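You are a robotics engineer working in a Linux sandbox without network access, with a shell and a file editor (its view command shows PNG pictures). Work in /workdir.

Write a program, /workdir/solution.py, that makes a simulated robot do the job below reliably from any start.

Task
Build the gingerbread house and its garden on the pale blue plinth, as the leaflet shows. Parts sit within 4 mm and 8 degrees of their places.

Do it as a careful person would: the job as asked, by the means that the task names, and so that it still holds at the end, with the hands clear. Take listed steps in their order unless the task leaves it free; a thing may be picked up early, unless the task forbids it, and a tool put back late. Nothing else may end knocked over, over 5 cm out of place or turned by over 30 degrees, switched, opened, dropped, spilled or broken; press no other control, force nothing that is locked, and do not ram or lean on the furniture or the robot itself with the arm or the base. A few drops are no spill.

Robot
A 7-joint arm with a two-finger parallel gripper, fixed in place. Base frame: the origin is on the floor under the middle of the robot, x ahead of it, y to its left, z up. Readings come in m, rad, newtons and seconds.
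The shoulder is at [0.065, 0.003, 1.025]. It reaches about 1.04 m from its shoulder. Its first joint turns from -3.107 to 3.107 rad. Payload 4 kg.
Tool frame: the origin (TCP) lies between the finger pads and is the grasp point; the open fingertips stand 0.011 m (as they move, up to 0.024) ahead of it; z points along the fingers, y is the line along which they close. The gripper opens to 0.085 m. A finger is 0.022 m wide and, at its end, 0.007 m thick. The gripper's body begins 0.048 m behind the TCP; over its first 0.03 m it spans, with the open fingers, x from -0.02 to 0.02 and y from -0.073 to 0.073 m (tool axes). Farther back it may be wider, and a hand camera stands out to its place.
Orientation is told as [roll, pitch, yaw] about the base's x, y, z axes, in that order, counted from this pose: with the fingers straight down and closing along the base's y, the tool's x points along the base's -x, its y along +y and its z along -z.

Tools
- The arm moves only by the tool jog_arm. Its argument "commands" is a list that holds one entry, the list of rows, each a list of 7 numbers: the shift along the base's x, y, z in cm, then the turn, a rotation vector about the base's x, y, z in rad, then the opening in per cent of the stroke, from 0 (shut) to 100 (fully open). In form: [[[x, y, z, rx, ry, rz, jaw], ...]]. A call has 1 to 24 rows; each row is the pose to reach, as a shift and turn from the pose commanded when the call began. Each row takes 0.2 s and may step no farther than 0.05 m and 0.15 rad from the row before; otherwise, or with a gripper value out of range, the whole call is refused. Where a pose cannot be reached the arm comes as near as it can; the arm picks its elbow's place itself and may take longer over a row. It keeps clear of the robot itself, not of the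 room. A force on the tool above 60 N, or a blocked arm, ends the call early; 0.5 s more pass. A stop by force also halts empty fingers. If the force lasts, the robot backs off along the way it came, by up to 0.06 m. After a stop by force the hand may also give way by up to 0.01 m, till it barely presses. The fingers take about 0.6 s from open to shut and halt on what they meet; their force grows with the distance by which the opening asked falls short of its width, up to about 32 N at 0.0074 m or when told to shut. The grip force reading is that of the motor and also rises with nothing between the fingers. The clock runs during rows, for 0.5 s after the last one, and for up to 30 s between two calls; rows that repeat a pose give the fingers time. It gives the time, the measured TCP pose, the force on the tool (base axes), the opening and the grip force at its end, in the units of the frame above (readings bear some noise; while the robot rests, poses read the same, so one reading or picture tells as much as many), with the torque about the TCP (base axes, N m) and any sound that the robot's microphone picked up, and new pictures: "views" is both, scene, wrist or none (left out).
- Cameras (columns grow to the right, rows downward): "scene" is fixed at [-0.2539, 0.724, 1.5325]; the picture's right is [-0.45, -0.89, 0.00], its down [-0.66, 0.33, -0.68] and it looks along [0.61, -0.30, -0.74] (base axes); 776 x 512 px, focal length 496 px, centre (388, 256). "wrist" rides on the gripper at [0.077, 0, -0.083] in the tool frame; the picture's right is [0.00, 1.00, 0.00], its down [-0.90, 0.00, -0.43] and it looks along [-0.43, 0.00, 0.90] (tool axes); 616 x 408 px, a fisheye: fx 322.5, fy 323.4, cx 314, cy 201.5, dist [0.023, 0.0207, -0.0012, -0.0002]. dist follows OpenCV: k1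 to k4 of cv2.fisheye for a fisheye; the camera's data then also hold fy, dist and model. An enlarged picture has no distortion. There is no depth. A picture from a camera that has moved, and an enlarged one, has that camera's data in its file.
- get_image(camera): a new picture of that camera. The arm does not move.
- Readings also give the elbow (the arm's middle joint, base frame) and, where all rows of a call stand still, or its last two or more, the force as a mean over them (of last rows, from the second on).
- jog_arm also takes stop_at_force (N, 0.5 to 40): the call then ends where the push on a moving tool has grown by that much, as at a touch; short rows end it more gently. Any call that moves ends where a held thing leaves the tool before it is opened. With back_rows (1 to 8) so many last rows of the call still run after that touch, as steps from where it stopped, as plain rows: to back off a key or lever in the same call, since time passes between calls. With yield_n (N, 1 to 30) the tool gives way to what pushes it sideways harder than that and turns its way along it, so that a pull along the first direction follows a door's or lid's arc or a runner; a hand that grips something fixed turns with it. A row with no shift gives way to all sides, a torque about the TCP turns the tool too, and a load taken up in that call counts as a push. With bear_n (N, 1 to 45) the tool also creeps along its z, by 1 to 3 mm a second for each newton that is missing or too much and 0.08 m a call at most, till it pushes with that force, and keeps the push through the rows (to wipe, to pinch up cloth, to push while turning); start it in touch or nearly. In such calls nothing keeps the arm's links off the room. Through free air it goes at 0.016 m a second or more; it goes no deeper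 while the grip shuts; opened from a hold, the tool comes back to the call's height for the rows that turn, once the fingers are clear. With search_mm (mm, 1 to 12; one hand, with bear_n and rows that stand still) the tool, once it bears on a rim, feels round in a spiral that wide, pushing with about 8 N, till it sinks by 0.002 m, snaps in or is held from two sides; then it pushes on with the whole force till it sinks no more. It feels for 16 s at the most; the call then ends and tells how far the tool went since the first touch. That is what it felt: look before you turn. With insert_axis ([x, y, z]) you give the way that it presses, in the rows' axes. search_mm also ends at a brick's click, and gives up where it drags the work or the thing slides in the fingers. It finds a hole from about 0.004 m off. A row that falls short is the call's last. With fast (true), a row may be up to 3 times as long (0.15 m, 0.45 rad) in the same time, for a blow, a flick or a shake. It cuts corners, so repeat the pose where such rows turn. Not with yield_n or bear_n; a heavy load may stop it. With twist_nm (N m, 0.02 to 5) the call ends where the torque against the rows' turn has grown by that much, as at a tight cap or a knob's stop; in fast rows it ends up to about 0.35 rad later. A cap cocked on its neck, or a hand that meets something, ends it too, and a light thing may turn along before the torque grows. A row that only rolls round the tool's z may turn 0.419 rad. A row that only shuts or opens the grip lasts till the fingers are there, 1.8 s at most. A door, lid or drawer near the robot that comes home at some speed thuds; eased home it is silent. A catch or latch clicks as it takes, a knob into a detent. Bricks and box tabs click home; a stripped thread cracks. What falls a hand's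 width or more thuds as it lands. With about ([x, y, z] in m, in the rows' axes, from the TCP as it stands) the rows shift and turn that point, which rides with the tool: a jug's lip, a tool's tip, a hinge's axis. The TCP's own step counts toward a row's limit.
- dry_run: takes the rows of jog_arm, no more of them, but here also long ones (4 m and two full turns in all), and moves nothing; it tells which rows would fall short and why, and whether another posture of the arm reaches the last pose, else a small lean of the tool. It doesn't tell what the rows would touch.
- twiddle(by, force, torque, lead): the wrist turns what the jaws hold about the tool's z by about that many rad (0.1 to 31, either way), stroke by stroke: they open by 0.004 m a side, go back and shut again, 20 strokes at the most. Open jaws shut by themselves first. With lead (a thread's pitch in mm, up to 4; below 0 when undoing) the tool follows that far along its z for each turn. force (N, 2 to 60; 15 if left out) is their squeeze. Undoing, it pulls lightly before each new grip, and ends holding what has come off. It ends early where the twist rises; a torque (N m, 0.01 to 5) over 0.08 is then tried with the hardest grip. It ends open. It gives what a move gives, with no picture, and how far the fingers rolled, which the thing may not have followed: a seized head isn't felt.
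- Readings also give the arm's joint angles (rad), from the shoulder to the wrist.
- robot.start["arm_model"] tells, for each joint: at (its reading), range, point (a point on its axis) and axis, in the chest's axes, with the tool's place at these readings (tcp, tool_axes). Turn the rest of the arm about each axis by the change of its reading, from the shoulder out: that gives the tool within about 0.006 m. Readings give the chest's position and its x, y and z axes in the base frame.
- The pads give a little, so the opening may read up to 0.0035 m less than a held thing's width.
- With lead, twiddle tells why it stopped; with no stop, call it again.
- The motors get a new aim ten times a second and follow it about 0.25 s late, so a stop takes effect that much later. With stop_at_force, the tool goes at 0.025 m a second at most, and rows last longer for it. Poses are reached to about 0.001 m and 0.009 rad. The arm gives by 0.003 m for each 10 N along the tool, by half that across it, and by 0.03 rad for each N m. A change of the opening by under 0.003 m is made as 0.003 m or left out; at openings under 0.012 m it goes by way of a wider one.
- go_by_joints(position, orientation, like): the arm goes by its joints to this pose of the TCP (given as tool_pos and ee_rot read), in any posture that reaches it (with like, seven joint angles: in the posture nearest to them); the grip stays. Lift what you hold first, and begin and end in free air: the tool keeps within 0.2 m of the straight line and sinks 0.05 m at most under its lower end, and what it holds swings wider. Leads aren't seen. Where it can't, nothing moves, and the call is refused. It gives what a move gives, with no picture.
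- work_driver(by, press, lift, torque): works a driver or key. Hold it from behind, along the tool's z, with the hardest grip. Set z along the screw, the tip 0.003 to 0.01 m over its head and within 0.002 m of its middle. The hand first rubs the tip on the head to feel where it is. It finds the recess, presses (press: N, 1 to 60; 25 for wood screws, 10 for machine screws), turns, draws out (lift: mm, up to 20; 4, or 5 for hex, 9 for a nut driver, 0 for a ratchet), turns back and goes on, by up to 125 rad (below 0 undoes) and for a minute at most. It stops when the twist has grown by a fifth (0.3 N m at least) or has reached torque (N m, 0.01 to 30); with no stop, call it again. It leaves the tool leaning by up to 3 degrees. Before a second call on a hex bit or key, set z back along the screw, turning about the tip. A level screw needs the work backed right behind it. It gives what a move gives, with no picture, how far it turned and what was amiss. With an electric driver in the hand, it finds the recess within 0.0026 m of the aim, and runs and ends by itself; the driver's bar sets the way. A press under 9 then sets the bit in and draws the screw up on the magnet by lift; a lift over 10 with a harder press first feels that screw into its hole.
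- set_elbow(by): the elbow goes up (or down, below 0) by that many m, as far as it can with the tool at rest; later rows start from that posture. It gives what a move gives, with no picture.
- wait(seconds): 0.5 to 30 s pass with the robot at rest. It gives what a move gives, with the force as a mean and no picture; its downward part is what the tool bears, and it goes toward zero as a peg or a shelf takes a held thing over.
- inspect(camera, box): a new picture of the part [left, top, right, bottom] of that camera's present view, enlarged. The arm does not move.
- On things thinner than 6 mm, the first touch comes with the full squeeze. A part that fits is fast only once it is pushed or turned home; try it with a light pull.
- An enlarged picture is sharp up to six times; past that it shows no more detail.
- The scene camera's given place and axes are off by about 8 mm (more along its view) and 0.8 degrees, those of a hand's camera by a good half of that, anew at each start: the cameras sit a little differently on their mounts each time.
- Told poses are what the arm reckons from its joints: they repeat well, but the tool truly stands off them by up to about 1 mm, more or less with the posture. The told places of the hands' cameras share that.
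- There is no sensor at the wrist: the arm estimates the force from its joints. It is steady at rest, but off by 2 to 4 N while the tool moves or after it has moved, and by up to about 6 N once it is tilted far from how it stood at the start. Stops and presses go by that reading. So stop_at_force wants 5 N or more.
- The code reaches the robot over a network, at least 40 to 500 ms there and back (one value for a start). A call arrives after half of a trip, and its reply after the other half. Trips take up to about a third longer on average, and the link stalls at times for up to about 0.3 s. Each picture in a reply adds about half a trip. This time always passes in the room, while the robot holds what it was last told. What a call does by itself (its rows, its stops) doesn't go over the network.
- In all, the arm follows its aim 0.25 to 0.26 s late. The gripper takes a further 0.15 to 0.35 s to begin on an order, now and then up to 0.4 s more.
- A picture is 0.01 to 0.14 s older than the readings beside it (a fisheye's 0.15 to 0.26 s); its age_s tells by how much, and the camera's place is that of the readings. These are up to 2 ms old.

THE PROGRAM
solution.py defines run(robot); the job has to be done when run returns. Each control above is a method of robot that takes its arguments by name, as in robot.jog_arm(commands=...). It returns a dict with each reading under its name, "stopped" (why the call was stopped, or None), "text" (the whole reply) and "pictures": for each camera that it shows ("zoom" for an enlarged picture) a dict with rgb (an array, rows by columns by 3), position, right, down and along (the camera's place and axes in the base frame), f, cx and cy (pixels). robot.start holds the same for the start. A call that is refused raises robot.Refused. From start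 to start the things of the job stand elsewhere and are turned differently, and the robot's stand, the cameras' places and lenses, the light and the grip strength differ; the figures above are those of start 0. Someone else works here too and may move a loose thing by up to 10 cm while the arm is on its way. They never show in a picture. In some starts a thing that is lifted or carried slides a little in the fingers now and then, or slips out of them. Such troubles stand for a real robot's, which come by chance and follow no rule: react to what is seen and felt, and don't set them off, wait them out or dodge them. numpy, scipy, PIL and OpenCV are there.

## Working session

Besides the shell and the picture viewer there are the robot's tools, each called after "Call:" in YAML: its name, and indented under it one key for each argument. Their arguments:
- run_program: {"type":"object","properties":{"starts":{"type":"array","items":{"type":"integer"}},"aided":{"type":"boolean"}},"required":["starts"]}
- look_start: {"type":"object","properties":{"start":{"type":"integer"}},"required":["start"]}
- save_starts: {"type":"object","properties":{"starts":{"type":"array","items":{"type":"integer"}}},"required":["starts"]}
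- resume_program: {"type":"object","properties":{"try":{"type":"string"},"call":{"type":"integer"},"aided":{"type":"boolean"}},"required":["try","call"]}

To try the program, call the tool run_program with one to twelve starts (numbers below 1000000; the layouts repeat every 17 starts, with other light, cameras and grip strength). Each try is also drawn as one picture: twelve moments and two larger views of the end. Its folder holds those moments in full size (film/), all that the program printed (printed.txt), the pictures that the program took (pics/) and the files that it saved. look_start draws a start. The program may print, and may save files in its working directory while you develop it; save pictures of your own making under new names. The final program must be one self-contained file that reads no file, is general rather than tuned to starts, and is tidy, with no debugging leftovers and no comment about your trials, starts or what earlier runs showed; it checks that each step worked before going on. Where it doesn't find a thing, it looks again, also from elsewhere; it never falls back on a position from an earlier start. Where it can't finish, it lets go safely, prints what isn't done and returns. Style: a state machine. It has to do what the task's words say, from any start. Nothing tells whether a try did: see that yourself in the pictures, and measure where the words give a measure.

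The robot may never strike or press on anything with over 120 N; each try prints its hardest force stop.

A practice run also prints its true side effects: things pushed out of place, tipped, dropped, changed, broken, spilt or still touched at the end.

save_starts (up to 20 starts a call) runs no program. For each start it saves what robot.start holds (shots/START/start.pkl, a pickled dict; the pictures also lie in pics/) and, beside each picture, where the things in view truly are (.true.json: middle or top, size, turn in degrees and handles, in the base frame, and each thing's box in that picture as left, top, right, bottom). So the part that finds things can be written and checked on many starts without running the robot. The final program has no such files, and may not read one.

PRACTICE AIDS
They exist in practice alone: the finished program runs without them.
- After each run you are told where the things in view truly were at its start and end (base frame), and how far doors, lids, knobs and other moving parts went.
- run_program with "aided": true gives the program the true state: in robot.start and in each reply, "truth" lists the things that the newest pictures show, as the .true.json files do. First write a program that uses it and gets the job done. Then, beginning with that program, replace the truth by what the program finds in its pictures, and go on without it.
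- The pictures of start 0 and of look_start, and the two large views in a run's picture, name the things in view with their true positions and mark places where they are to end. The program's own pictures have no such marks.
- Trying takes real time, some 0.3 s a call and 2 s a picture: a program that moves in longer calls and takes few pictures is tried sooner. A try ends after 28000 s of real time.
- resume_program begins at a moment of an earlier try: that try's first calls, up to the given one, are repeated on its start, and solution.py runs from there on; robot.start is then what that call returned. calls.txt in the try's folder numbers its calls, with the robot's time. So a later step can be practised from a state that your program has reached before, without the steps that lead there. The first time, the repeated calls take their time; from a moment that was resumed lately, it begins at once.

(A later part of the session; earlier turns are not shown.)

```bash
cd /workdir; python3 -c "
import json,pickle
for i in range(17):
    t=json.load(open(f'shots/{i}/pics/000_scene.true.json'))
    print('---',i)
    for x in sorted(t['things'],key=lambda x:x['name']):
        if x['name'] in ('biscuit door','candy stick','dark tree half','side wall','wafer fence','gingerbread figure','door gable','light tree half'): continue
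        print('  ',x['name'],x['centre'],x['size'],x['yaw'],x['tilt'],x['foot_top_z'],[k for k in x if k not in('name','centre','size','yaw','tilt','foot_top_z','box')])
"
```

```text
--- 0
   chocolate chimney [0.649, 0.088, 0.742] [0.037, 0.023, 0.039] -58.0 10 [0.72, 0.765] []
   gumdrop [0.004, 0.57, 0.729] [0.018, 0.018, 0.029] -45.0 90 [0.717, 0.741] []
   roof panel [0.615, 0.356, 0.736] [0.062, 0.118, 0.02] 113.0 0 [0.726, 0.746] []
   window gable [0.315, 0.675, 0.781] [0.129, 0.007, 0.105] -45.0 0 [0.729, 0.834] []
--- 1
   chocolate chimney [0.677, 0.149, 0.745] [0.037, 0.023, 0.039] 77.0 0 [0.726, 0.765] []
   gumdrop [0.025, 0.728, 0.734] [0.018, 0.018, 0.029] 155.0 0 [0.72, 0.749] []
   roof panel [0.594, 0.325, 0.736] [0.062, 0.118, 0.02] -45.0 0 [0.726, 0.746] []
   window gable [0.315, 0.675, 0.781] [0.129, 0.007, 0.105] -45.0 0 [0.729, 0.834] []
--- 2
   chocolate chimney [0.547, 0.238, 0.745] [0.037, 0.023, 0.039] 53.0 0 [0.726, 0.765] []
   gumdrop [0.042, 0.698, 0.74] [0.018, 0.018, 0.029] 160.0 0 [0.726, 0.755] []
   roof panel [0.603, 0.382, 0.736] [0.062, 0.118, 0.02] 126.0 0 [0.726, 0.746] []
   window gable [0.279, 0.711, 0.781] [0.129, 0.007, 0.105] -45.0 0 [0.729, 0.834] []
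--- 3
   chocolate chimney [0.472, 0.015, 0.745] [0.037, 0.023, 0.039] 126.0 0 [0.726, 0.765] []
   gumdrop [0.272, 0.756, 0.734] [0.018, 0.018, 0.029] 160.0 0 [0.72, 0.749] []
   roof panel [0.622, 0.181, 0.736] [0.062, 0.118, 0.02] -136.0 0 [0.726, 0.746] []
   window gable [0.279, 0.569, 0.781] [0.129, 0.007, 0.105] -45.0 0 [0.729, 0.834] []
--- 4
   chocolate chimney [0.339, 0.199, 0.742] [0.037, 0.023, 0.039] 54.0 10 [0.72, 0.765] []
   gumdrop [0.033, 0.774, 0.734] [0.018, 0.018, 0.029] 28.0 0 [0.72, 0.749] []
   roof panel [0.57, 0.322, 0.736] [0.062, 0.118, 0.02] -46.0 0 [0.726, 0.746] []
   window gable [0.244, 0.675, 0.781] [0.129, 0.007, 0.105] -45.0 0 [0.729, 0.834] []
--- 5
   chocolate chimney [0.526, -0.209, 0.745] [0.037, 0.023, 0.039] 86.0 0 [0.726, 0.765] []
   gumdrop [0.424, 0.424, 0.74] [0.018, 0.018, 0.029] -13.0 0 [0.726, 0.755] []
   roof panel [0.642, -0.103, 0.734] [0.062, 0.118, 0.02] -2.0 8 [0.72, 0.749] []
   window gable [0.6, 0.355, 0.781] [0.129, 0.007, 0.105] -90.0 0 [0.729, 0.834] []
--- 6
   chocolate chimney [0.648, -0.099, 0.731] [0.037, 0.023, 0.039] 30.0 89 [0.719, 0.743] []
   gumdrop [0.011, 0.641, 0.734] [0.018, 0.018, 0.029] -163.0 0 [0.72, 0.749] []
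   roof panel [0.629, 0.219, 0.736] [0.062, 0.118, 0.02] -45.0 0 [0.726, 0.746] []
   window gable [0.35, 0.569, 0.781] [0.129, 0.007, 0.105] -45.0 0 [0.729, 0.834] []
--- 7
   chocolate chimney [0.543, 0.099, 0.745] [0.037, 0.023, 0.039] -82.0 0 [0.726, 0.765] []
   gumdrop [0.014, 0.786, 0.734] [0.018, 0.018, 0.029] -112.0 0 [0.72, 0.749] []
   roof panel [0.691, 0.333, 0.736] [0.062, 0.118, 0.02] 156.0 0 [0.726, 0.746] []
   window gable [0.279, 0.711, 0.781] [0.129, 0.007, 0.105] -45.0 0 [0.729, 0.834] []
--- 8
   chocolate chimney [0.291, 0.291, 0.739] [0.037, 0.023, 0.039] 132.0 0 [0.72, 0.759] []
   gumdrop [0.0, 0.767, 0.734] [0.018, 0.018, 0.029] 60.0 0 [0.72, 0.749] []
   roof panel [0.68, 0.188, 0.736] [0.062, 0.118, 0.02] -178.0 0 [0.726, 0.746] []
   window gable [0.279, 0.711, 0.781] [0.129, 0.007, 0.105] -45.0 0 [0.729, 0.834] []
--- 9
   chocolate chimney [0.749, 0.147, 0.742] [0.037, 0.023, 0.039] -97.0 10 [0.72, 0.765] []
   gumdrop [0.279, 0.639, 0.734] [0.018, 0.018, 0.029] -15.0 0 [0.72, 0.749] []
   roof panel [0.658, 0.192, 0.736] [0.062, 0.118, 0.02] -50.0 0 [0.726, 0.746] []
   window gable [0.315, 0.534, 0.781] [0.129, 0.007, 0.105] -45.0 0 [0.729, 0.834] []
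--- 10
   chocolate chimney [0.711, 0.112, 0.745] [0.037, 0.023, 0.039] -48.0 0 [0.726, 0.765] []
   gumdrop [0.004, 0.553, 0.74] [0.018, 0.018, 0.029] -11.0 0 [0.726, 0.755] []
   roof panel [0.346, 0.179, 0.735] [0.062, 0.118, 0.02] 45.0 9 [0.72, 0.75] []
   window gable [0.315, 0.605, 0.781] [0.129, 0.007, 0.105] -45.0 0 [0.729, 0.834] []
--- 11
   chocolate chimney [0.738, 0.051, 0.745] [0.037, 0.023, 0.039] 53.0 0 [0.726, 0.765] []
   gumdrop [0.079, 0.676, 0.734] [0.018, 0.018, 0.029] 139.0 0 [0.72, 0.749] []
   roof panel [0.619, 0.191, 0.736] [0.062, 0.118, 0.02] -62.0 0 [0.726, 0.746] []
   window gable [0.35, 0.569, 0.781] [0.129, 0.007, 0.105] -45.0 0 [0.729, 0.834] []
--- 12
   chocolate chimney [0.351, -0.233, 0.745] [0.037, 0.023, 0.039] -90.0 0 [0.726, 0.765] []
   gumdrop [0.32, 0.455, 0.734] [0.018, 0.018, 0.029] -80.0 0 [0.72, 0.749] []
   roof panel [0.605, -0.122, 0.736] [0.062, 0.118, 0.02] -50.0 0 [0.726, 0.746] []
   window gable [0.6, 0.355, 0.781] [0.129, 0.007, 0.105] -90.0 0 [0.729, 0.834] []
--- 13
   chocolate chimney [0.473, 0.109, 0.739] [0.037, 0.023, 0.039] 117.0 0 [0.72, 0.759] []
   gumdrop [0.097, 0.53, 0.74] [0.018, 0.018, 0.029] -35.0 0 [0.726, 0.755] []
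   roof panel [0.652, 0.342, 0.736] [0.062, 0.118, 0.02] 80.0 0 [0.726, 0.746] []
   window gable [0.315, 0.675, 0.781] [0.129, 0.007, 0.105] -45.0 0 [0.729, 0.834] []
--- 14
   chocolate chimney [0.416, -0.1, 0.745] [0.037, 0.023, 0.039] -85.0 0 [0.726, 0.765] []
   gumdrop [0.639, 0.545, 0.734] [0.018, 0.018, 0.029] 82.0 0 [0.72, 0.749] []
   roof panel [0.55, -0.09, 0.736] [0.062, 0.118, 0.02] -90.0 0 [0.726, 0.746] []
   window gable [0.6, 0.355, 0.781] [0.129, 0.007, 0.105] -90.0 0 [0.729, 0.834] []
--- 15
   chocolate chimney [0.366, 0.118, 0.745] [0.037, 0.023, 0.039] 145.0 0 [0.726, 0.765] []
   gumdrop [0.108, 0.501, 0.74] [0.018, 0.018, 0.029] -131.0 0 [0.726, 0.755] []
   roof panel [0.543, 0.209, 0.736] [0.062, 0.118, 0.02] 138.0 0 [0.726, 0.746] []
   window gable [0.279, 0.569, 0.781] [0.129, 0.007, 0.105] -45.0 0 [0.729, 0.834] []
--- 16
   chocolate chimney [0.327, 0.209, 0.742] [0.037, 0.023, 0.039] 75.0 10 [0.72, 0.765] []
   gumdrop [0.033, 0.524, 0.74] [0.018, 0.018, 0.029] 138.0 0 [0.726, 0.755] []
   roof panel [0.541, 0.282, 0.736] [0.062, 0.118, 0.02] 73.0 0 [0.726, 0.746] []
   window gable [0.244, 0.675, 0.781] [0.129, 0.007, 0.105] -45.0 0 [0.729, 0.834] []
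```

View /workdir/runs/002_start12/pics/000_scene.png

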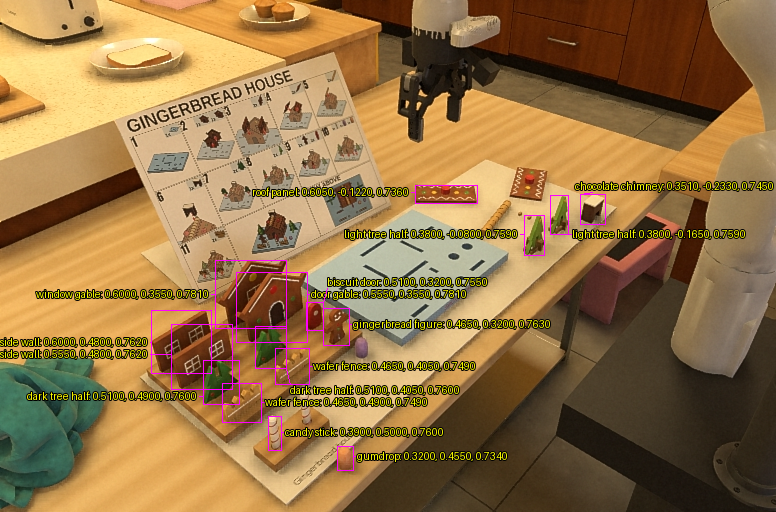

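```bash
cd /workdir; cat > solution.py <<'EOF'
import pickle
def run(robot):
    print([m for m in dir(robot) if not m.startswith('_')])
    boxes=[[110,45,400,300],[115,100,245,200],[200,90,330,190],[270,70,390,170],[140,180,270,290],[230,140,400,260],
     [295,200,515,350],[140,250,370,440],[400,150,620,270],[210,250,370,370],[240,380,370,480]]
    for b in boxes:
        r=robot.inspect(camera='scene',box=b)
        p=r['pictures']['zoom']
        print(b,p['rgb'].shape,{k:v for k,v in p.items() if k!='rgb'})
    print(r['text']); print(r.keys())
    if 'truth' in r: print(r['truth'])
EOF
```

```text
(no output)
```

Call:
run_program:
  starts: [12]
  aided: true

```text
start 12: the program ran to its end; ended at 6 s after 11 calls; force stops 0; side effects: none; picture: runs/003_start12/film.png
truly, at the start (base frame, m): candy stick middle [0.39, 0.5, 0.76], turned -90.0 degrees; window gable middle [0.6, 0.355, 0.781], turned -90.0 degrees; side wall middle [0.6, 0.48, 0.762], turned -90.0 degrees; side wall middle [0.555, 0.48, 0.762], turned -90.0 degrees; chocolate chimney middle [0.351, -0.233, 0.745], turned -90.0 degrees; door gable middle [0.555, 0.355, 0.781], turned -90.0 degrees; dark tree half middle [0.51, 0.49, 0.76], turned -90.0 degrees; dark tree half middle [0.51, 0.405, 0.76], turned -90.0 degrees; biscuit door middle [0.51, 0.32, 0.755], turned -90.0 degrees; gingerbread figure middle [0.465, 0.32, 0.763], turned -90.0 degrees; wafer fence middle [0.465, 0.49, 0.749], turned -90.0 degrees; wafer fence middle [0.465, 0.405, 0.749], turned -90.0 degrees; light tree half middle [0.38, -0.08, 0.759], turned -90.0 degrees; roof panel middle [0.605, -0.122, 0.736], turned -50.0 degrees; gumdrop middle [0.32, 0.455, 0.734], turned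 -80.0 degrees; light tree half middle [0.38, -0.165, 0.759], turned -90.0 degrees
truly, at the end (base frame, m): candy stick middle [0.39, 0.5, 0.76], turned -90.0 degrees; window gable middle [0.6, 0.355, 0.781], turned -90.0 degrees; side wall middle [0.6, 0.48, 0.762], turned -90.0 degrees; side wall middle [0.555, 0.48, 0.762], turned -90.0 degrees; chocolate chimney middle [0.351, -0.233, 0.745], turned -90.0 degrees; door gable middle [0.555, 0.355, 0.781], turned -90.0 degrees; dark tree half middle [0.51, 0.49, 0.76], turned -90.0 degrees; dark tree half middle [0.51, 0.405, 0.76], turned -90.0 degrees; biscuit door middle [0.51, 0.32, 0.755], turned -90.0 degrees; gingerbread figure middle [0.465, 0.32, 0.763], turned -90.0 degrees; wafer fence middle [0.465, 0.49, 0.749], turned -90.0 degrees; wafer fence middle [0.465, 0.405, 0.749], turned -90.0 degrees; light tree half middle [0.38, -0.08, 0.759], turned -90.0 degrees; roof panel middle [0.605, -0.122, 0.736], turned -50.0 degrees; gumdrop middle [0.32, 0.455, 0.734], turned -80.0 degrees; light tree half middle [0.38, -0.165, 0.759], turned -90.0 degrees
': 3379.2, 'cx': 813.0, 'cy': -634.9, 'age_s': 0.112}
5.12 times; it has an f, cx and cy of its own
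dict_keys(['stopped', 'text', '5.12 times; it has an f, cx and cy of its own', 'truth', 'pictures'])
[{'name': 'candy stick', 'centre': [0.39, 0.5, 0.76], 'size': [0.01, 0.01, 0.062], 'yaw': -90.0, 'tilt': 0, 'foot_top_z': [0.729, 0.791]}, {'name': 'window gable', 'centre': [0.6, 0.355, 0.781], 'size': [0.129, 0.007, 0.105], 'yaw': -90.0, 'tilt': 0, 'foot_top_z': [0.729, 0.834]}, {'name': 'side wall', 'centre': [0.6, 0.48, 0.762], 'size': [0.084, 0.007, 0.067], 'yaw': -90.0, 'tilt': 0, 'foot_top_z': [0.729, 0.796]}, {'name': 'side wall', 'centre': [0.555, 0.48, 0.762], 'size': [0.084, 0.007, 0.067], 'yaw': -90.0, 'tilt': 0, 'foot_top_z': [0.729, 0.796]}, {'name': 'chocolate chimney', 'centre': [0.351, -0.233, 0.745], 'size': [0.037, 0.023, 0.039], 'yaw': -90.0, 'tilt': 0, 'foot_top_z': [0.726, 0.765]}, {'name': 'door gable', 'centre': [0.555, 0.355, 0.781], 'size': [0.129, 0.007, 0.105], 'yaw': -90.0, 'tilt': 0, 'foot_top_z': [0.729, 0.834]}, {'name': 'dark tree half', 'centre': [0.51, 0.49, 0.76], 'size': [0.054, 0.007, 0.062], 'yaw': -90.0, 'tilt': 0, 'foot_top_z': [0.729, 0.791]}, {'name': 'dark tree half', 'centre': [0.51, 0.405, 0.76], 'size': [0.054, 0.007, 0.062], 'yaw': -90.0, 'tilt': 0, 'foot_top_z': [0.729, 0.791]}, {'name': 'biscuit door', 'centre': [0.51, 0.32, 0.755], 'size': [0.024, 0.007, 0.053], 'yaw': -90.0, 'tilt': 0, 'foot_top_z': [0.729, 0.782]}, {'name': 'gingerbread figure', 'centre': [0.465, 0.32, 0.763], 'size': [0.046, 0.007, 0.068], 'yaw': -90.0, 'tilt': 0, 'foot_top_z': [0.729, 0.796]}, {'name': 'wafer fence', 'centre': [0.465, 0.49, 0.749], 'size': [0.054, 0.007, 0.04], 'yaw': -90.0, 'tilt': 0, 'foot_top_z': [0.729, 0.769]}, {'name': 'wafer fence', 'centre': [0.465, 0.405, 0.749], 'size': [0.054, 0.007, 0.04], 'yaw': -90.0, 'tilt': 0, 'foot_top_z':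 [0.729, 0.769]}, {'name': 'light tree half', 'centre': [0.38, -0.08, 0.759], 'size': [0.054, 0.007, 0.066], 'yaw': -90.0, 'tilt': 0, 'foot_top_z': [0.726, 0.792]}, {'name': 'roof panel', 'centre': [0.605, -0.122, 0.736], 'size': [0.062, 0.118, 0.02], 'yaw': -50.0, 'tilt': 0, 'foot_top_z': [0.726, 0.746]}, {'name': 'gumdrop', 'centre': [0.32, 0.455, 0.734], 'size': [0.018, 0.018, 0.029], 'yaw': -80.0, 'tilt': 0, 'foot_top_z': [0.72, 0.749]}, {'name': 'light tree half', 'centre': [0.38, -0.165, 0.759], 'size': [0.054, 0.007, 0.066], 'yaw': -90.0, 'tilt': 0, 'foot_top_z': [0.726, 0.792]}]
```

```bash
cd /workdir; ls runs/003_start12 runs/003_start12/pics; cut -c1-300 runs/003_start12/printed.txt | head -14
```

```text
runs/003_start12:
calls.txt
film
film.png
pics
printed.txt
solution.py

runs/003_start12/pics:
000_scene.json
000_scene.png
000_wrist.json
000_wrist.png
001_zoom.json
001_zoom.png
002_zoom.json
002_zoom.png
003_zoom.json
003_zoom.png
004_zoom.json
004_zoom.png
005_zoom.json
005_zoom.png
006_zoom.json
006_zoom.png
007_zoom.json
007_zoom.png
008_zoom.json
008_zoom.png
009_zoom.json
009_zoom.png
010_zoom.json
010_zoom.png
012_zoom.json
012_zoom.png
['Refused', 'start']
[110, 45, 400, 300] (512, 776, 3) {'position': array([-0.041 ,  0.7868,  1.3784]), 'right': array([-0.7511, -0.6602,  0.    ]), 'down': array([-0.3888,  0.4423, -0.8082]), 'along': array([ 0.5336, -0.607 , -0.5889]), 'f': 1325.2, 'cx': 655.0, 'cy': 423.7, 'age_s': 0.089}
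[115, 100, 245, 200] (512, 776, 3) {'position': array([-0.041 ,  0.7868,  1.3784]), 'right': array([-0.7511, -0.6602,  0.    ]), 'down': array([-0.3888,  0.4423, -0.8082]), 'along': array([ 0.5336, -0.607 , -0.5889]), 'f': 3379.2, 'cx': 1453.0, 'cy': 798.7, 'age_s': 0.091}
[200, 90, 330, 190] (512, 776, 3) {'position': array([-0.041 ,  0.7868,  1.3784]), 'right': array([-0.7511, -0.6602,  0.    ]), 'down': array([-0.3888,  0.4423, -0.8082]), 'along': array([ 0.5336, -0.607 , -0.5889]), 'f': 3379.2, 'cx': 1017.8, 'cy': 849.9, 'age_s': 0.097}
[270, 70, 390, 170] (512, 776, 3) {'position': array([-0.041 ,  0.7868,  1.3784]), 'right': array([-0.7511, -0.6602,  0.    ]), 'down': array([-0.3888,  0.4423, -0.8082]), 'along': array([ 0.5336, -0.607 , -0.5889]), 'f': 3379.2, 'cx': 685.0, 'cy': 952.3, 'age_s': 0.113}
[140, 180, 270, 290] (512, 776, 3) {'position': array([-0.041 ,  0.7868,  1.3784]), 'right': array([-0.7511, -0.6602,  0.    ]), 'down': array([-0.3888,  0.4423, -0.8082]), 'along': array([ 0.5336, -0.607 , -0.5889]), 'f': 3072.0, 'cx': 1239.8, 'cy': 353.7, 'age_s': 0.106}
[230, 140, 400, 260] (512, 776, 3) {'position': array([-0.041 ,  0.7868,  1.3784]), 'right': array([-0.7511, -0.6602,  0.    ]), 'down': array([-0.3888,  0.4423, -0.8082]), 'along': array([ 0.5336, -0.607 , -0.5889]), 'f': 2816.0, 'cx': 699.5, 'cy': 494.9, 'age_s': 0.099}
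[295, 200, 515, 350] (512, 776, 3) {'position': array([-0.041 ,  0.7868,  1.3784]), 'right': array([-0.7511, -0.6602,  0.    ]), 'down': array([-0.3888,  0.4423, -0.8082]), 'along': array([ 0.5336, -0.607 , -0.5889]), 'f': 2252.8, 'cx': 330.0, 'cy': 191.1, 'age_s': 0.105}
[140, 250, 370, 440] (512, 776, 3) {'position': array([-0.041 ,  0.7868,  1.3784]), 'right': array([-0.7511, -0.6602,  0.    ]), 'down': array([-0.3888,  0.4423, -0.8082]), 'along': array([ 0.5336, -0.607 , -0.5889]), 'f': 1778.5, 'cx': 746.4, 'cy': 16.2, 'age_s': 0.101}
[400, 150, 620, 270] (512, 776, 3) {'position': array([-0.041 ,  0.7868,  1.3784]), 'right': array([-0.7511, -0.6602,  0.    ]), 'down': array([-0.3888,  0.4423, -0.8082]), 'along': array([ 0.5336, -0.607 , -0.5889]), 'f': 2328.0, 'cx': -42.3, 'cy': 418.3, 'age_s': 0.093}
[210, 250, 370, 370] (512, 776, 3) {'position': array([-0.041 ,  0.7868,  1.3784]), 'right': array([-0.7511, -0.6602,  0.    ]), 'down': array([-0.3888,  0.4423, -0.8082]), 'along': array([ 0.5336, -0.607 , -0.5889]), 'f': 2816.0, 'cx': 806.1, 'cy': 25.6, 'age_s': 0.12}
[240, 380, 370, 480] (512, 776, 3) {'position': array([-0.041 ,  0.7868,  1.3784]), 'right': array([-0.7511, -0.6602,  0.    ]), 'down': array([-0.3888,  0.4423, -0.8082]), 'along': array([ 0.5336, -0.607 , -0.5889]), 'f': 3379.2, 'cx': 813.0, 'cy': -634.9, 'age_s': 0.112}
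5.12 times; it has an f, cx and cy of its own
dict_keys(['stopped', 'text', '5.12 times; it has an f, cx and cy of its own', 'truth', 'pictures'])
```

View /workdir/runs/003_start12/pics/001_zoom.png

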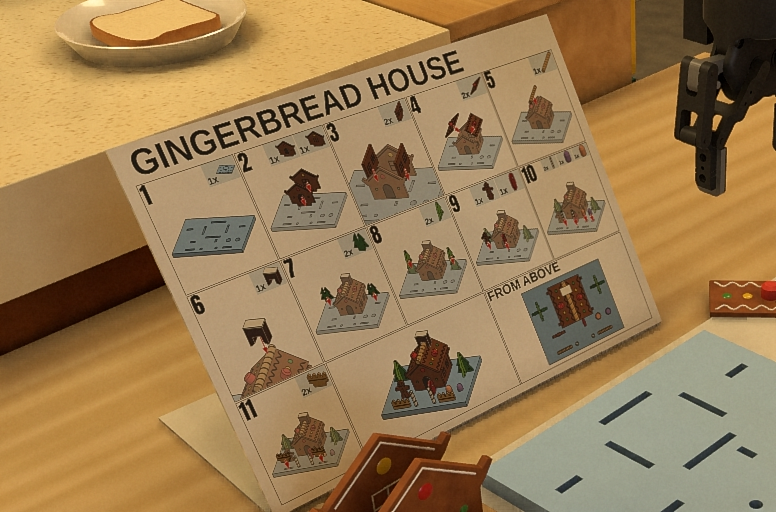

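View /workdir/runs/003_start12/pics/007_zoom.png

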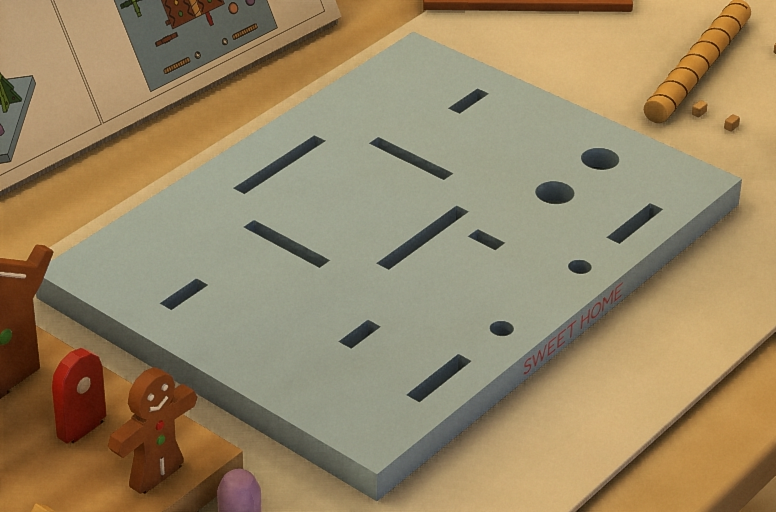

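View /workdir/runs/003_start12/pics/008_zoom.png

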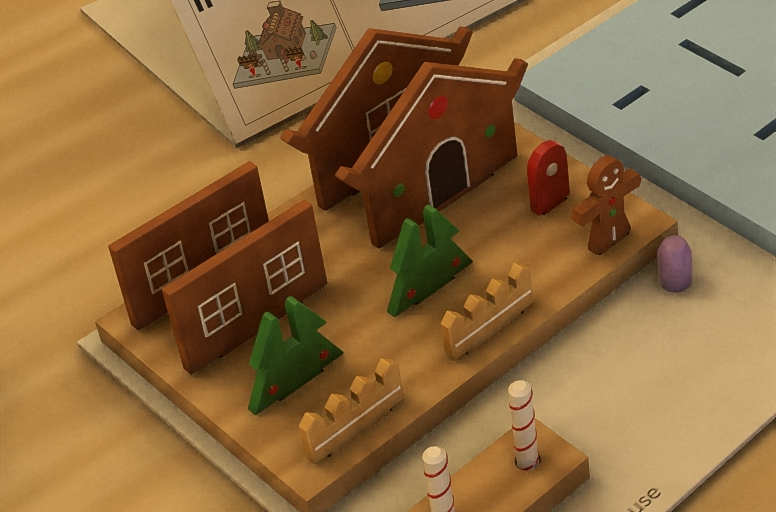

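View /workdir/runs/003_start12/pics/009_zoom.png

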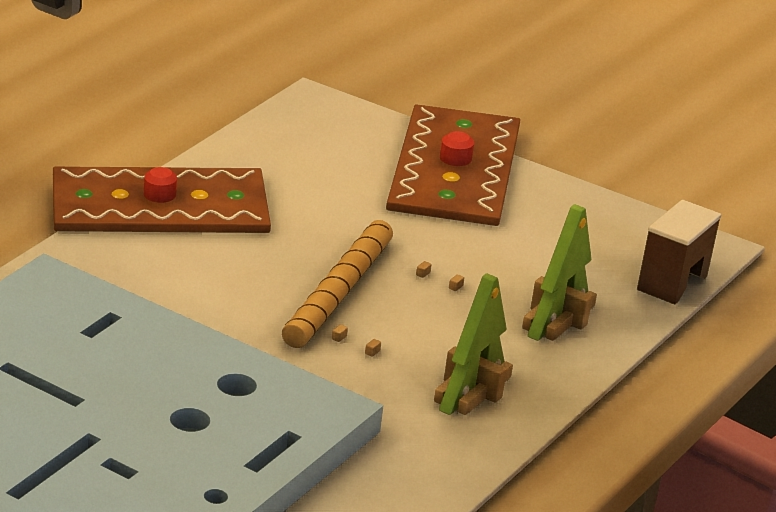

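```bash
mkdir -p /workdir/dev; cd /workdir; cat > dev/lib0.py <<'EOF'
import pickle, math
import numpy as np
from scipy.spatial.transform import Rotation as Rot
R0=np.diag([-1.,1,-1])
def rpy(r,p,y): return Rot.from_euler('xyz',[r,p,y]).as_matrix()@R0
class Arm:
    def __init__(s,robot):
        s.r=robot; s.last=robot.start; s.sync(); s.jaw=100
    def sync(s):
        s.p=np.array(s.last['tool_pos']); s.R=rpy(*s.last['ee_rot'])
    def go(s,p=None,R=None,jaw=None,step=0.04,views=None,hold=1,**kw):
        p=s.p if p is None else np.array(p,float); R=s.R if R is None else R
        jaw=s.jaw if jaw is None else jaw
        while True:
            d=p-s.p; w=Rot.from_matrix(R@s.R.T).as_rotvec()
            n=max(1,math.ceil(np.linalg.norm(d)/step),math.ceil(np.linalg.norm(w)/0.14))
            m=min(n,22)
            rows=[[*(d*100*k/n),*(w*k/n),jaw] for k in range(1,m+1)]
            if m==n: rows+= [rows[-1]]*hold
            a=dict(kw)
            if views and m==n: a['views']=views
            s.last=s.r.jog_arm(commands=[[[float(x) for x in r] for r in rows]],**a)
            s.jaw=jaw
            if s.last['stopped']:
                print('STOP',s.last['stopped']); s.sync(); return s.last
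            s.p=s.p+d*m/n; s.R=Rot.from_rotvec(w*m/n).as_matrix()@s.R
            if m==n: return s.last
EOF
cat dev/lib0.py > solution.py; cat >> solution.py <<'EOF'
def run(robot):
    a=Arm(robot)
    r=a.go([0.60,0.15,1.02],rpy(0,-0.45,0),views='both'); print(r['text'])
    for b in [[150,20,470,230]]:
        robot.inspect(camera='wrist',box=b)
    r=a.go([0.66,0.15,0.93],rpy(0,-0.55,0),views='both'); print(r['text'])
EOF
```

```text
(no output)
```

Call:
run_program:
  starts: [12]

```text
start 12: the program ran to its end; ended at 5 s after 3 calls; force stops 0; side effects: none; picture: runs/004_start12/film.png
truly, at the start (base frame, m): candy stick middle [0.39, 0.5, 0.76], turned -90.0 degrees; window gable middle [0.6, 0.355, 0.781], turned -90.0 degrees; side wall middle [0.6, 0.48, 0.762], turned -90.0 degrees; side wall middle [0.555, 0.48, 0.762], turned -90.0 degrees; chocolate chimney middle [0.351, -0.233, 0.745], turned -90.0 degrees; door gable middle [0.555, 0.355, 0.781], turned -90.0 degrees; dark tree half middle [0.51, 0.49, 0.76], turned -90.0 degrees; dark tree half middle [0.51, 0.405, 0.76], turned -90.0 degrees; biscuit door middle [0.51, 0.32, 0.755], turned -90.0 degrees; gingerbread figure middle [0.465, 0.32, 0.763], turned -90.0 degrees; wafer fence middle [0.465, 0.49, 0.749], turned -90.0 degrees; wafer fence middle [0.465, 0.405, 0.749], turned -90.0 degrees; light tree half middle [0.38, -0.08, 0.759], turned -90.0 degrees; roof panel middle [0.605, -0.122, 0.736], turned -50.0 degrees; gumdrop middle [0.32, 0.455, 0.734], turned -80.0 degrees; light tree half middle [0.38, -0.165, 0.759], turned -90.0 degrees
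truly, at the end (base frame, m): candy stick middle [0.39, 0.5, 0.76], turned -90.0 degrees; window gable middle [0.6, 0.355, 0.781], turned -90.0 degrees; side wall middle [0.6, 0.48, 0.762], turned -90.0 degrees; side wall middle [0.555, 0.48, 0.762], turned -90.0 degrees; chocolate chimney middle [0.351, -0.233, 0.745], turned -90.0 degrees; door gable middle [0.555, 0.355, 0.781], turned -90.0 degrees; dark tree half middle [0.51, 0.49, 0.76], turned -90.0 degrees; dark tree half middle [0.51, 0.405, 0.76], turned -90.0 degrees; biscuit door middle [0.51, 0.32, 0.755], turned -90.0 degrees; gingerbread figure middle [0.465, 0.32, 0.763], turned -90.0 degrees; wafer fence middle [0.465, 0.49, 0.749], turned -90.0 degrees; wafer fence middle [0.465, 0.405, 0.749], turned -90.0 degrees; light tree half middle [0.38, -0.08, 0.759], turned -90.0 degrees; roof panel middle [0.605, -0.122, 0.736], turned -50.0 degrees; gumdrop middle [0.32, 0.455, 0.734], turned -80.0 degrees; light tree half middle [0.38, -0.165, 0.759], turned -90.0 degrees
time_s: 1.9
tool_pos: [0.5999, 0.1509, 1.0204]
ee_rot: [0.0, -0.452, 0.003]
contact_force: [-1.4, -2.6, -1.2]
moment: [0.33, -0.44, 0.19]
gripper_width: 0.0851
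grip_force: 0.0
joint angles: [-0.237, 0.492, -0.894, 1.602, 0.771, 0.929, 2.238]
elbow: [0.247, -0.0528, 1.3978]
joints allow a turn about the tool's z of: [6.283, -1.047]
chest position: [-0.0001, 0.0, 1.0247]
chest axes: [[1.0, 0.0, 0.0], [0.0, 1.0, 0.0], [0.0, 0.0, 1.0]]
time_s: 4.5
tool_pos: [0.6595, 0.1504, 0.9297]
ee_rot: [0.0, -0.548, -0.002]
contact_force: [2.3, -3.3, -0.6]
moment: [0.37, 0.09, 0.3]
gripper_width: 0.0851
grip_force: 0.1
joint angles: [-0.098, 0.641, -0.672, 1.677, 1.073, 0.656, 1.976]
elbow: [0.3069, -0.031, 1.3639]
joints allow a turn about the tool's z of: [6.283, -1.222]
chest position: [-0.0001, 0.0, 1.0247]
chest axes: [[1.0, 0.0, 0.0], [0.0, 1.0, 0.0], [0.0, 0.0, 1.0]]
```

```bash
cd /workdir; ls runs/004_start12/pics; python3 -c "
from PIL import Image
import glob
fs=sorted(glob.glob('runs/004_start12/pics/00[1-9]*.png'));print(fs)
M=Image.new('RGB',(776*2,512*3))
for k,f in enumerate(fs): M.paste(Image.open(f),((k%2)*776,(k//2)*512))
M.save('pics/m.png')"
```

```text
000_scene.json
000_scene.png
000_wrist.json
000_wrist.png
001_scene.json
001_scene.png
001_wrist.json
001_wrist.png
002_zoom.json
002_zoom.png
003_scene.json
003_scene.png
003_wrist.json
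003_wrist.png
['runs/004_start12/pics/001_scene.png', 'runs/004_start12/pics/001_wrist.png', 'runs/004_start12/pics/002_zoom.png', 'runs/004_start12/pics/003_scene.png', 'runs/004_start12/pics/003_wrist.png']
```

View /workdir/pics/m.png

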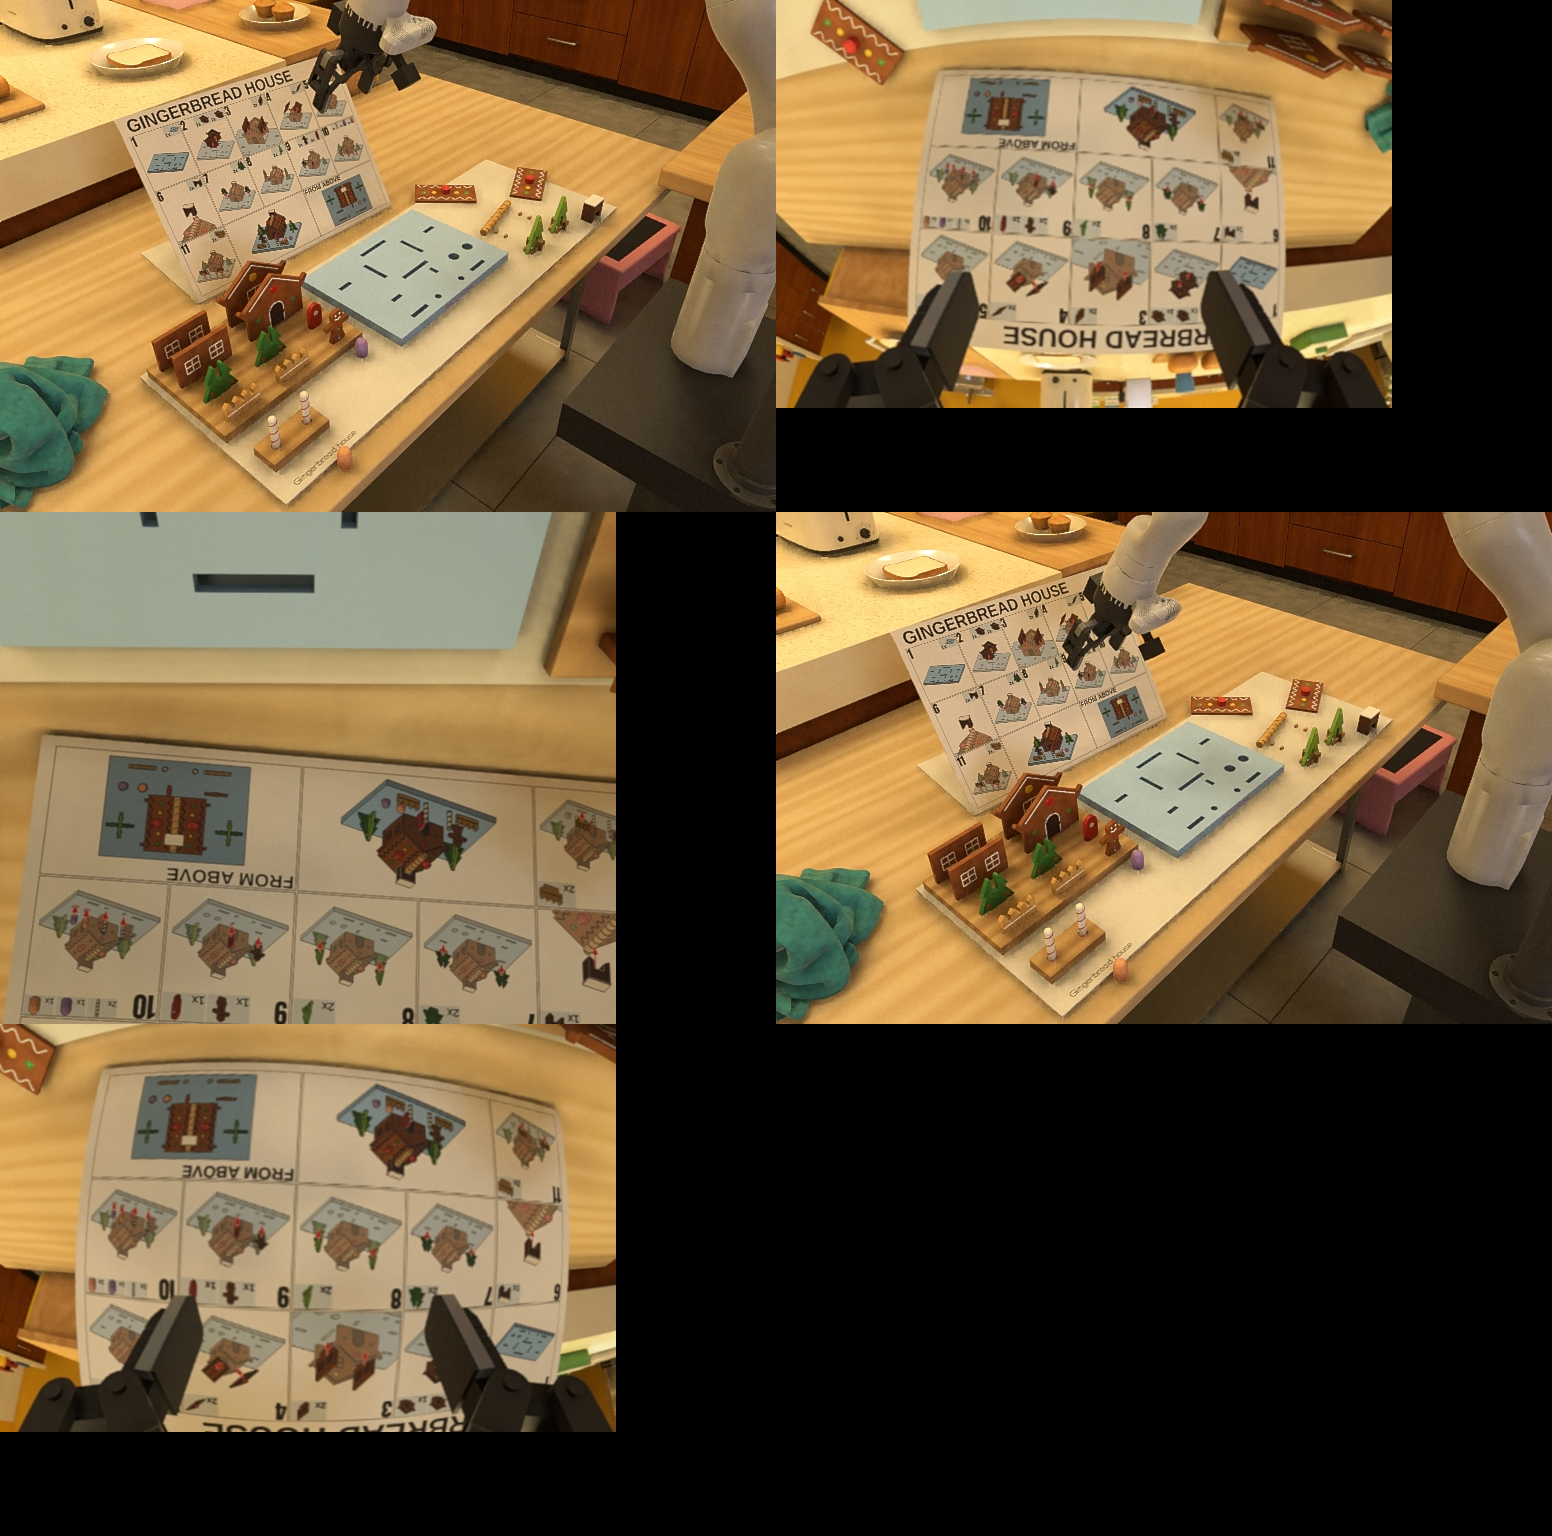

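```bash
cd /workdir; cat runs/004_start12/pics/001_wrist.json; echo; cat runs/004_start12/pics/002_zoom.json; cat dev/lib0.py > solution.py; cat >> solution.py <<'EOF'
def run(robot):
    a=Arm(robot)
    r=a.go([0.60,0.15,1.02],rpy(0,-0.45,0))
    r=a.go([0.66,0.15,0.93],rpy(0,-0.55,0),views='wrist')
    for b in [[120,40,270,150],[325,50,480,165],[485,80,565,180],[85,160,185,280],[185,160,295,285],[295,165,405,290],[405,170,500,290],[495,170,570,290]]:
        robot.inspect(camera='wrist',box=b)
    r=a.go([0.66,0.15,1.03],rpy(0,-0.85,0),views='wrist')
    for b in [[110,130,230,260],[200,130,320,260],[280,130,400,260],[360,130,480,260],[440,130,560,260]]:
        robot.inspect(camera='wrist',box=b)
EOF
```

```text
{"position": [0.4944, 0.1509, 1.0618], "right": [-0.0036, 1.0, -0.0006], "down": [0.6231, 0.0027, 0.7822], "along": [0.7822, 0.0024, -0.6231], "f": 322.5, "cx": 314.0, "cy": 201.5, "fy": 323.4, "dist": [0.023, 0.0207, -0.0012, -0.0002], "model": "fisheye", "age_s": 0.161}
{"position": [0.4943, 0.1507, 1.0618], "right": [-0.0036, 1.0, -0.0004], "down": [0.6228, 0.0025, 0.7824], "along": [0.7824, 0.0025, -0.6228], "f": 513.9, "cx": 316.9, "cy": 458.2, "age_s": 0.157}
```

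Call:
run_program:
  starts: [12]

```text
start 12: the program ran to its end; ended at 13 s after 16 calls; force stops 0; side effects: none; picture: runs/005_start12/film.png
truly, at the start (base frame, m): candy stick middle [0.39, 0.5, 0.76], turned -90.0 degrees; window gable middle [0.6, 0.355, 0.781], turned -90.0 degrees; side wall middle [0.6, 0.48, 0.762], turned -90.0 degrees; side wall middle [0.555, 0.48, 0.762], turned -90.0 degrees; chocolate chimney middle [0.351, -0.233, 0.745], turned -90.0 degrees; door gable middle [0.555, 0.355, 0.781], turned -90.0 degrees; dark tree half middle [0.51, 0.49, 0.76], turned -90.0 degrees; dark tree half middle [0.51, 0.405, 0.76], turned -90.0 degrees; biscuit door middle [0.51, 0.32, 0.755], turned -90.0 degrees; gingerbread figure middle [0.465, 0.32, 0.763], turned -90.0 degrees; wafer fence middle [0.465, 0.49, 0.749], turned -90.0 degrees; wafer fence middle [0.465, 0.405, 0.749], turned -90.0 degrees; light tree half middle [0.38, -0.08, 0.759], turned -90.0 degrees; roof panel middle [0.605, -0.122, 0.736], turned -50.0 degrees; gumdrop middle [0.32, 0.455, 0.734], turned -80.0 degrees; light tree half middle [0.38, -0.165, 0.759], turned -90.0 degrees
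truly, at the end (base frame, m): candy stick middle [0.39, 0.5, 0.76], turned -90.0 degrees; window gable middle [0.6, 0.355, 0.781], turned -90.0 degrees; side wall middle [0.6, 0.48, 0.762], turned -90.0 degrees; side wall middle [0.555, 0.48, 0.762], turned -90.0 degrees; chocolate chimney middle [0.351, -0.233, 0.745], turned -90.0 degrees; door gable middle [0.555, 0.355, 0.781], turned -90.0 degrees; dark tree half middle [0.51, 0.49, 0.76], turned -90.0 degrees; dark tree half middle [0.51, 0.405, 0.76], turned -90.0 degrees; biscuit door middle [0.51, 0.32, 0.755], turned -90.0 degrees; gingerbread figure middle [0.465, 0.32, 0.763], turned -90.0 degrees; wafer fence middle [0.465, 0.49, 0.749], turned -90.0 degrees; wafer fence middle [0.465, 0.405, 0.749], turned -90.0 degrees; light tree half middle [0.38, -0.08, 0.759], turned -90.0 degrees; roof panel middle [0.605, -0.122, 0.736], turned -50.0 degrees; gumdrop middle [0.32, 0.455, 0.734], turned -80.0 degrees; light tree half middle [0.38, -0.165, 0.759], turned -90.0 degrees
```

```bash
cd /workdir; cat > dev/mont.py <<'EOF'
import sys
from PIL import Image
def mont(fs,out,cols=3,rot=0,scale=1):
    ims=[Image.open(f).convert('RGB') for f in fs]
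    if rot: ims=[i.rotate(rot,expand=True) for i in ims]
    if scale!=1: ims=[i.resize((int(i.width*scale),int(i.height*scale)),Image.LANCZOS) for i in ims]
    W=max(i.width for i in ims);H=max(i.height for i in ims)
    M=Image.new('RGB',(W*min(cols,len(ims)),H*((len(ims)+cols-1)//cols)))
    for k,i in enumerate(ims): M.paste(i,((k%cols)*W,(k//cols)*H))
    M.save(out)
if __name__=='__main__':
    mont(sys.argv[5:],sys.argv[1],int(sys.argv[2]),int(sys.argv[3]),float(sys.argv[4]))
EOF
d=$(ls -d runs/*/|tail -1); ls $d/pics/*.png; python3 dev/mont.py pics/m.png 3 180 1 $(ls $d/pics/*zoom.png | head -8);  python3 dev/mont.py pics/m2.png 3 180 1 $(ls $d/pics/*.png | tail -6)
```

```text
runs/005_start12//pics/000_scene.png
runs/005_start12//pics/000_wrist.png
runs/005_start12//pics/002_wrist.png
runs/005_start12//pics/003_zoom.png
runs/005_start12//pics/004_zoom.png
runs/005_start12//pics/005_zoom.png
runs/005_start12//pics/007_zoom.png
runs/005_start12//pics/008_zoom.png
runs/005_start12//pics/009_zoom.png
runs/005_start12//pics/010_zoom.png
runs/005_start12//pics/011_zoom.png
runs/005_start12//pics/012_wrist.png
runs/005_start12//pics/013_zoom.png
runs/005_start12//pics/015_zoom.png
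runs/005_start12//pics/016_zoom.png
runs/005_start12//pics/017_zoom.png
runs/005_start12//pics/018_zoom.png
```

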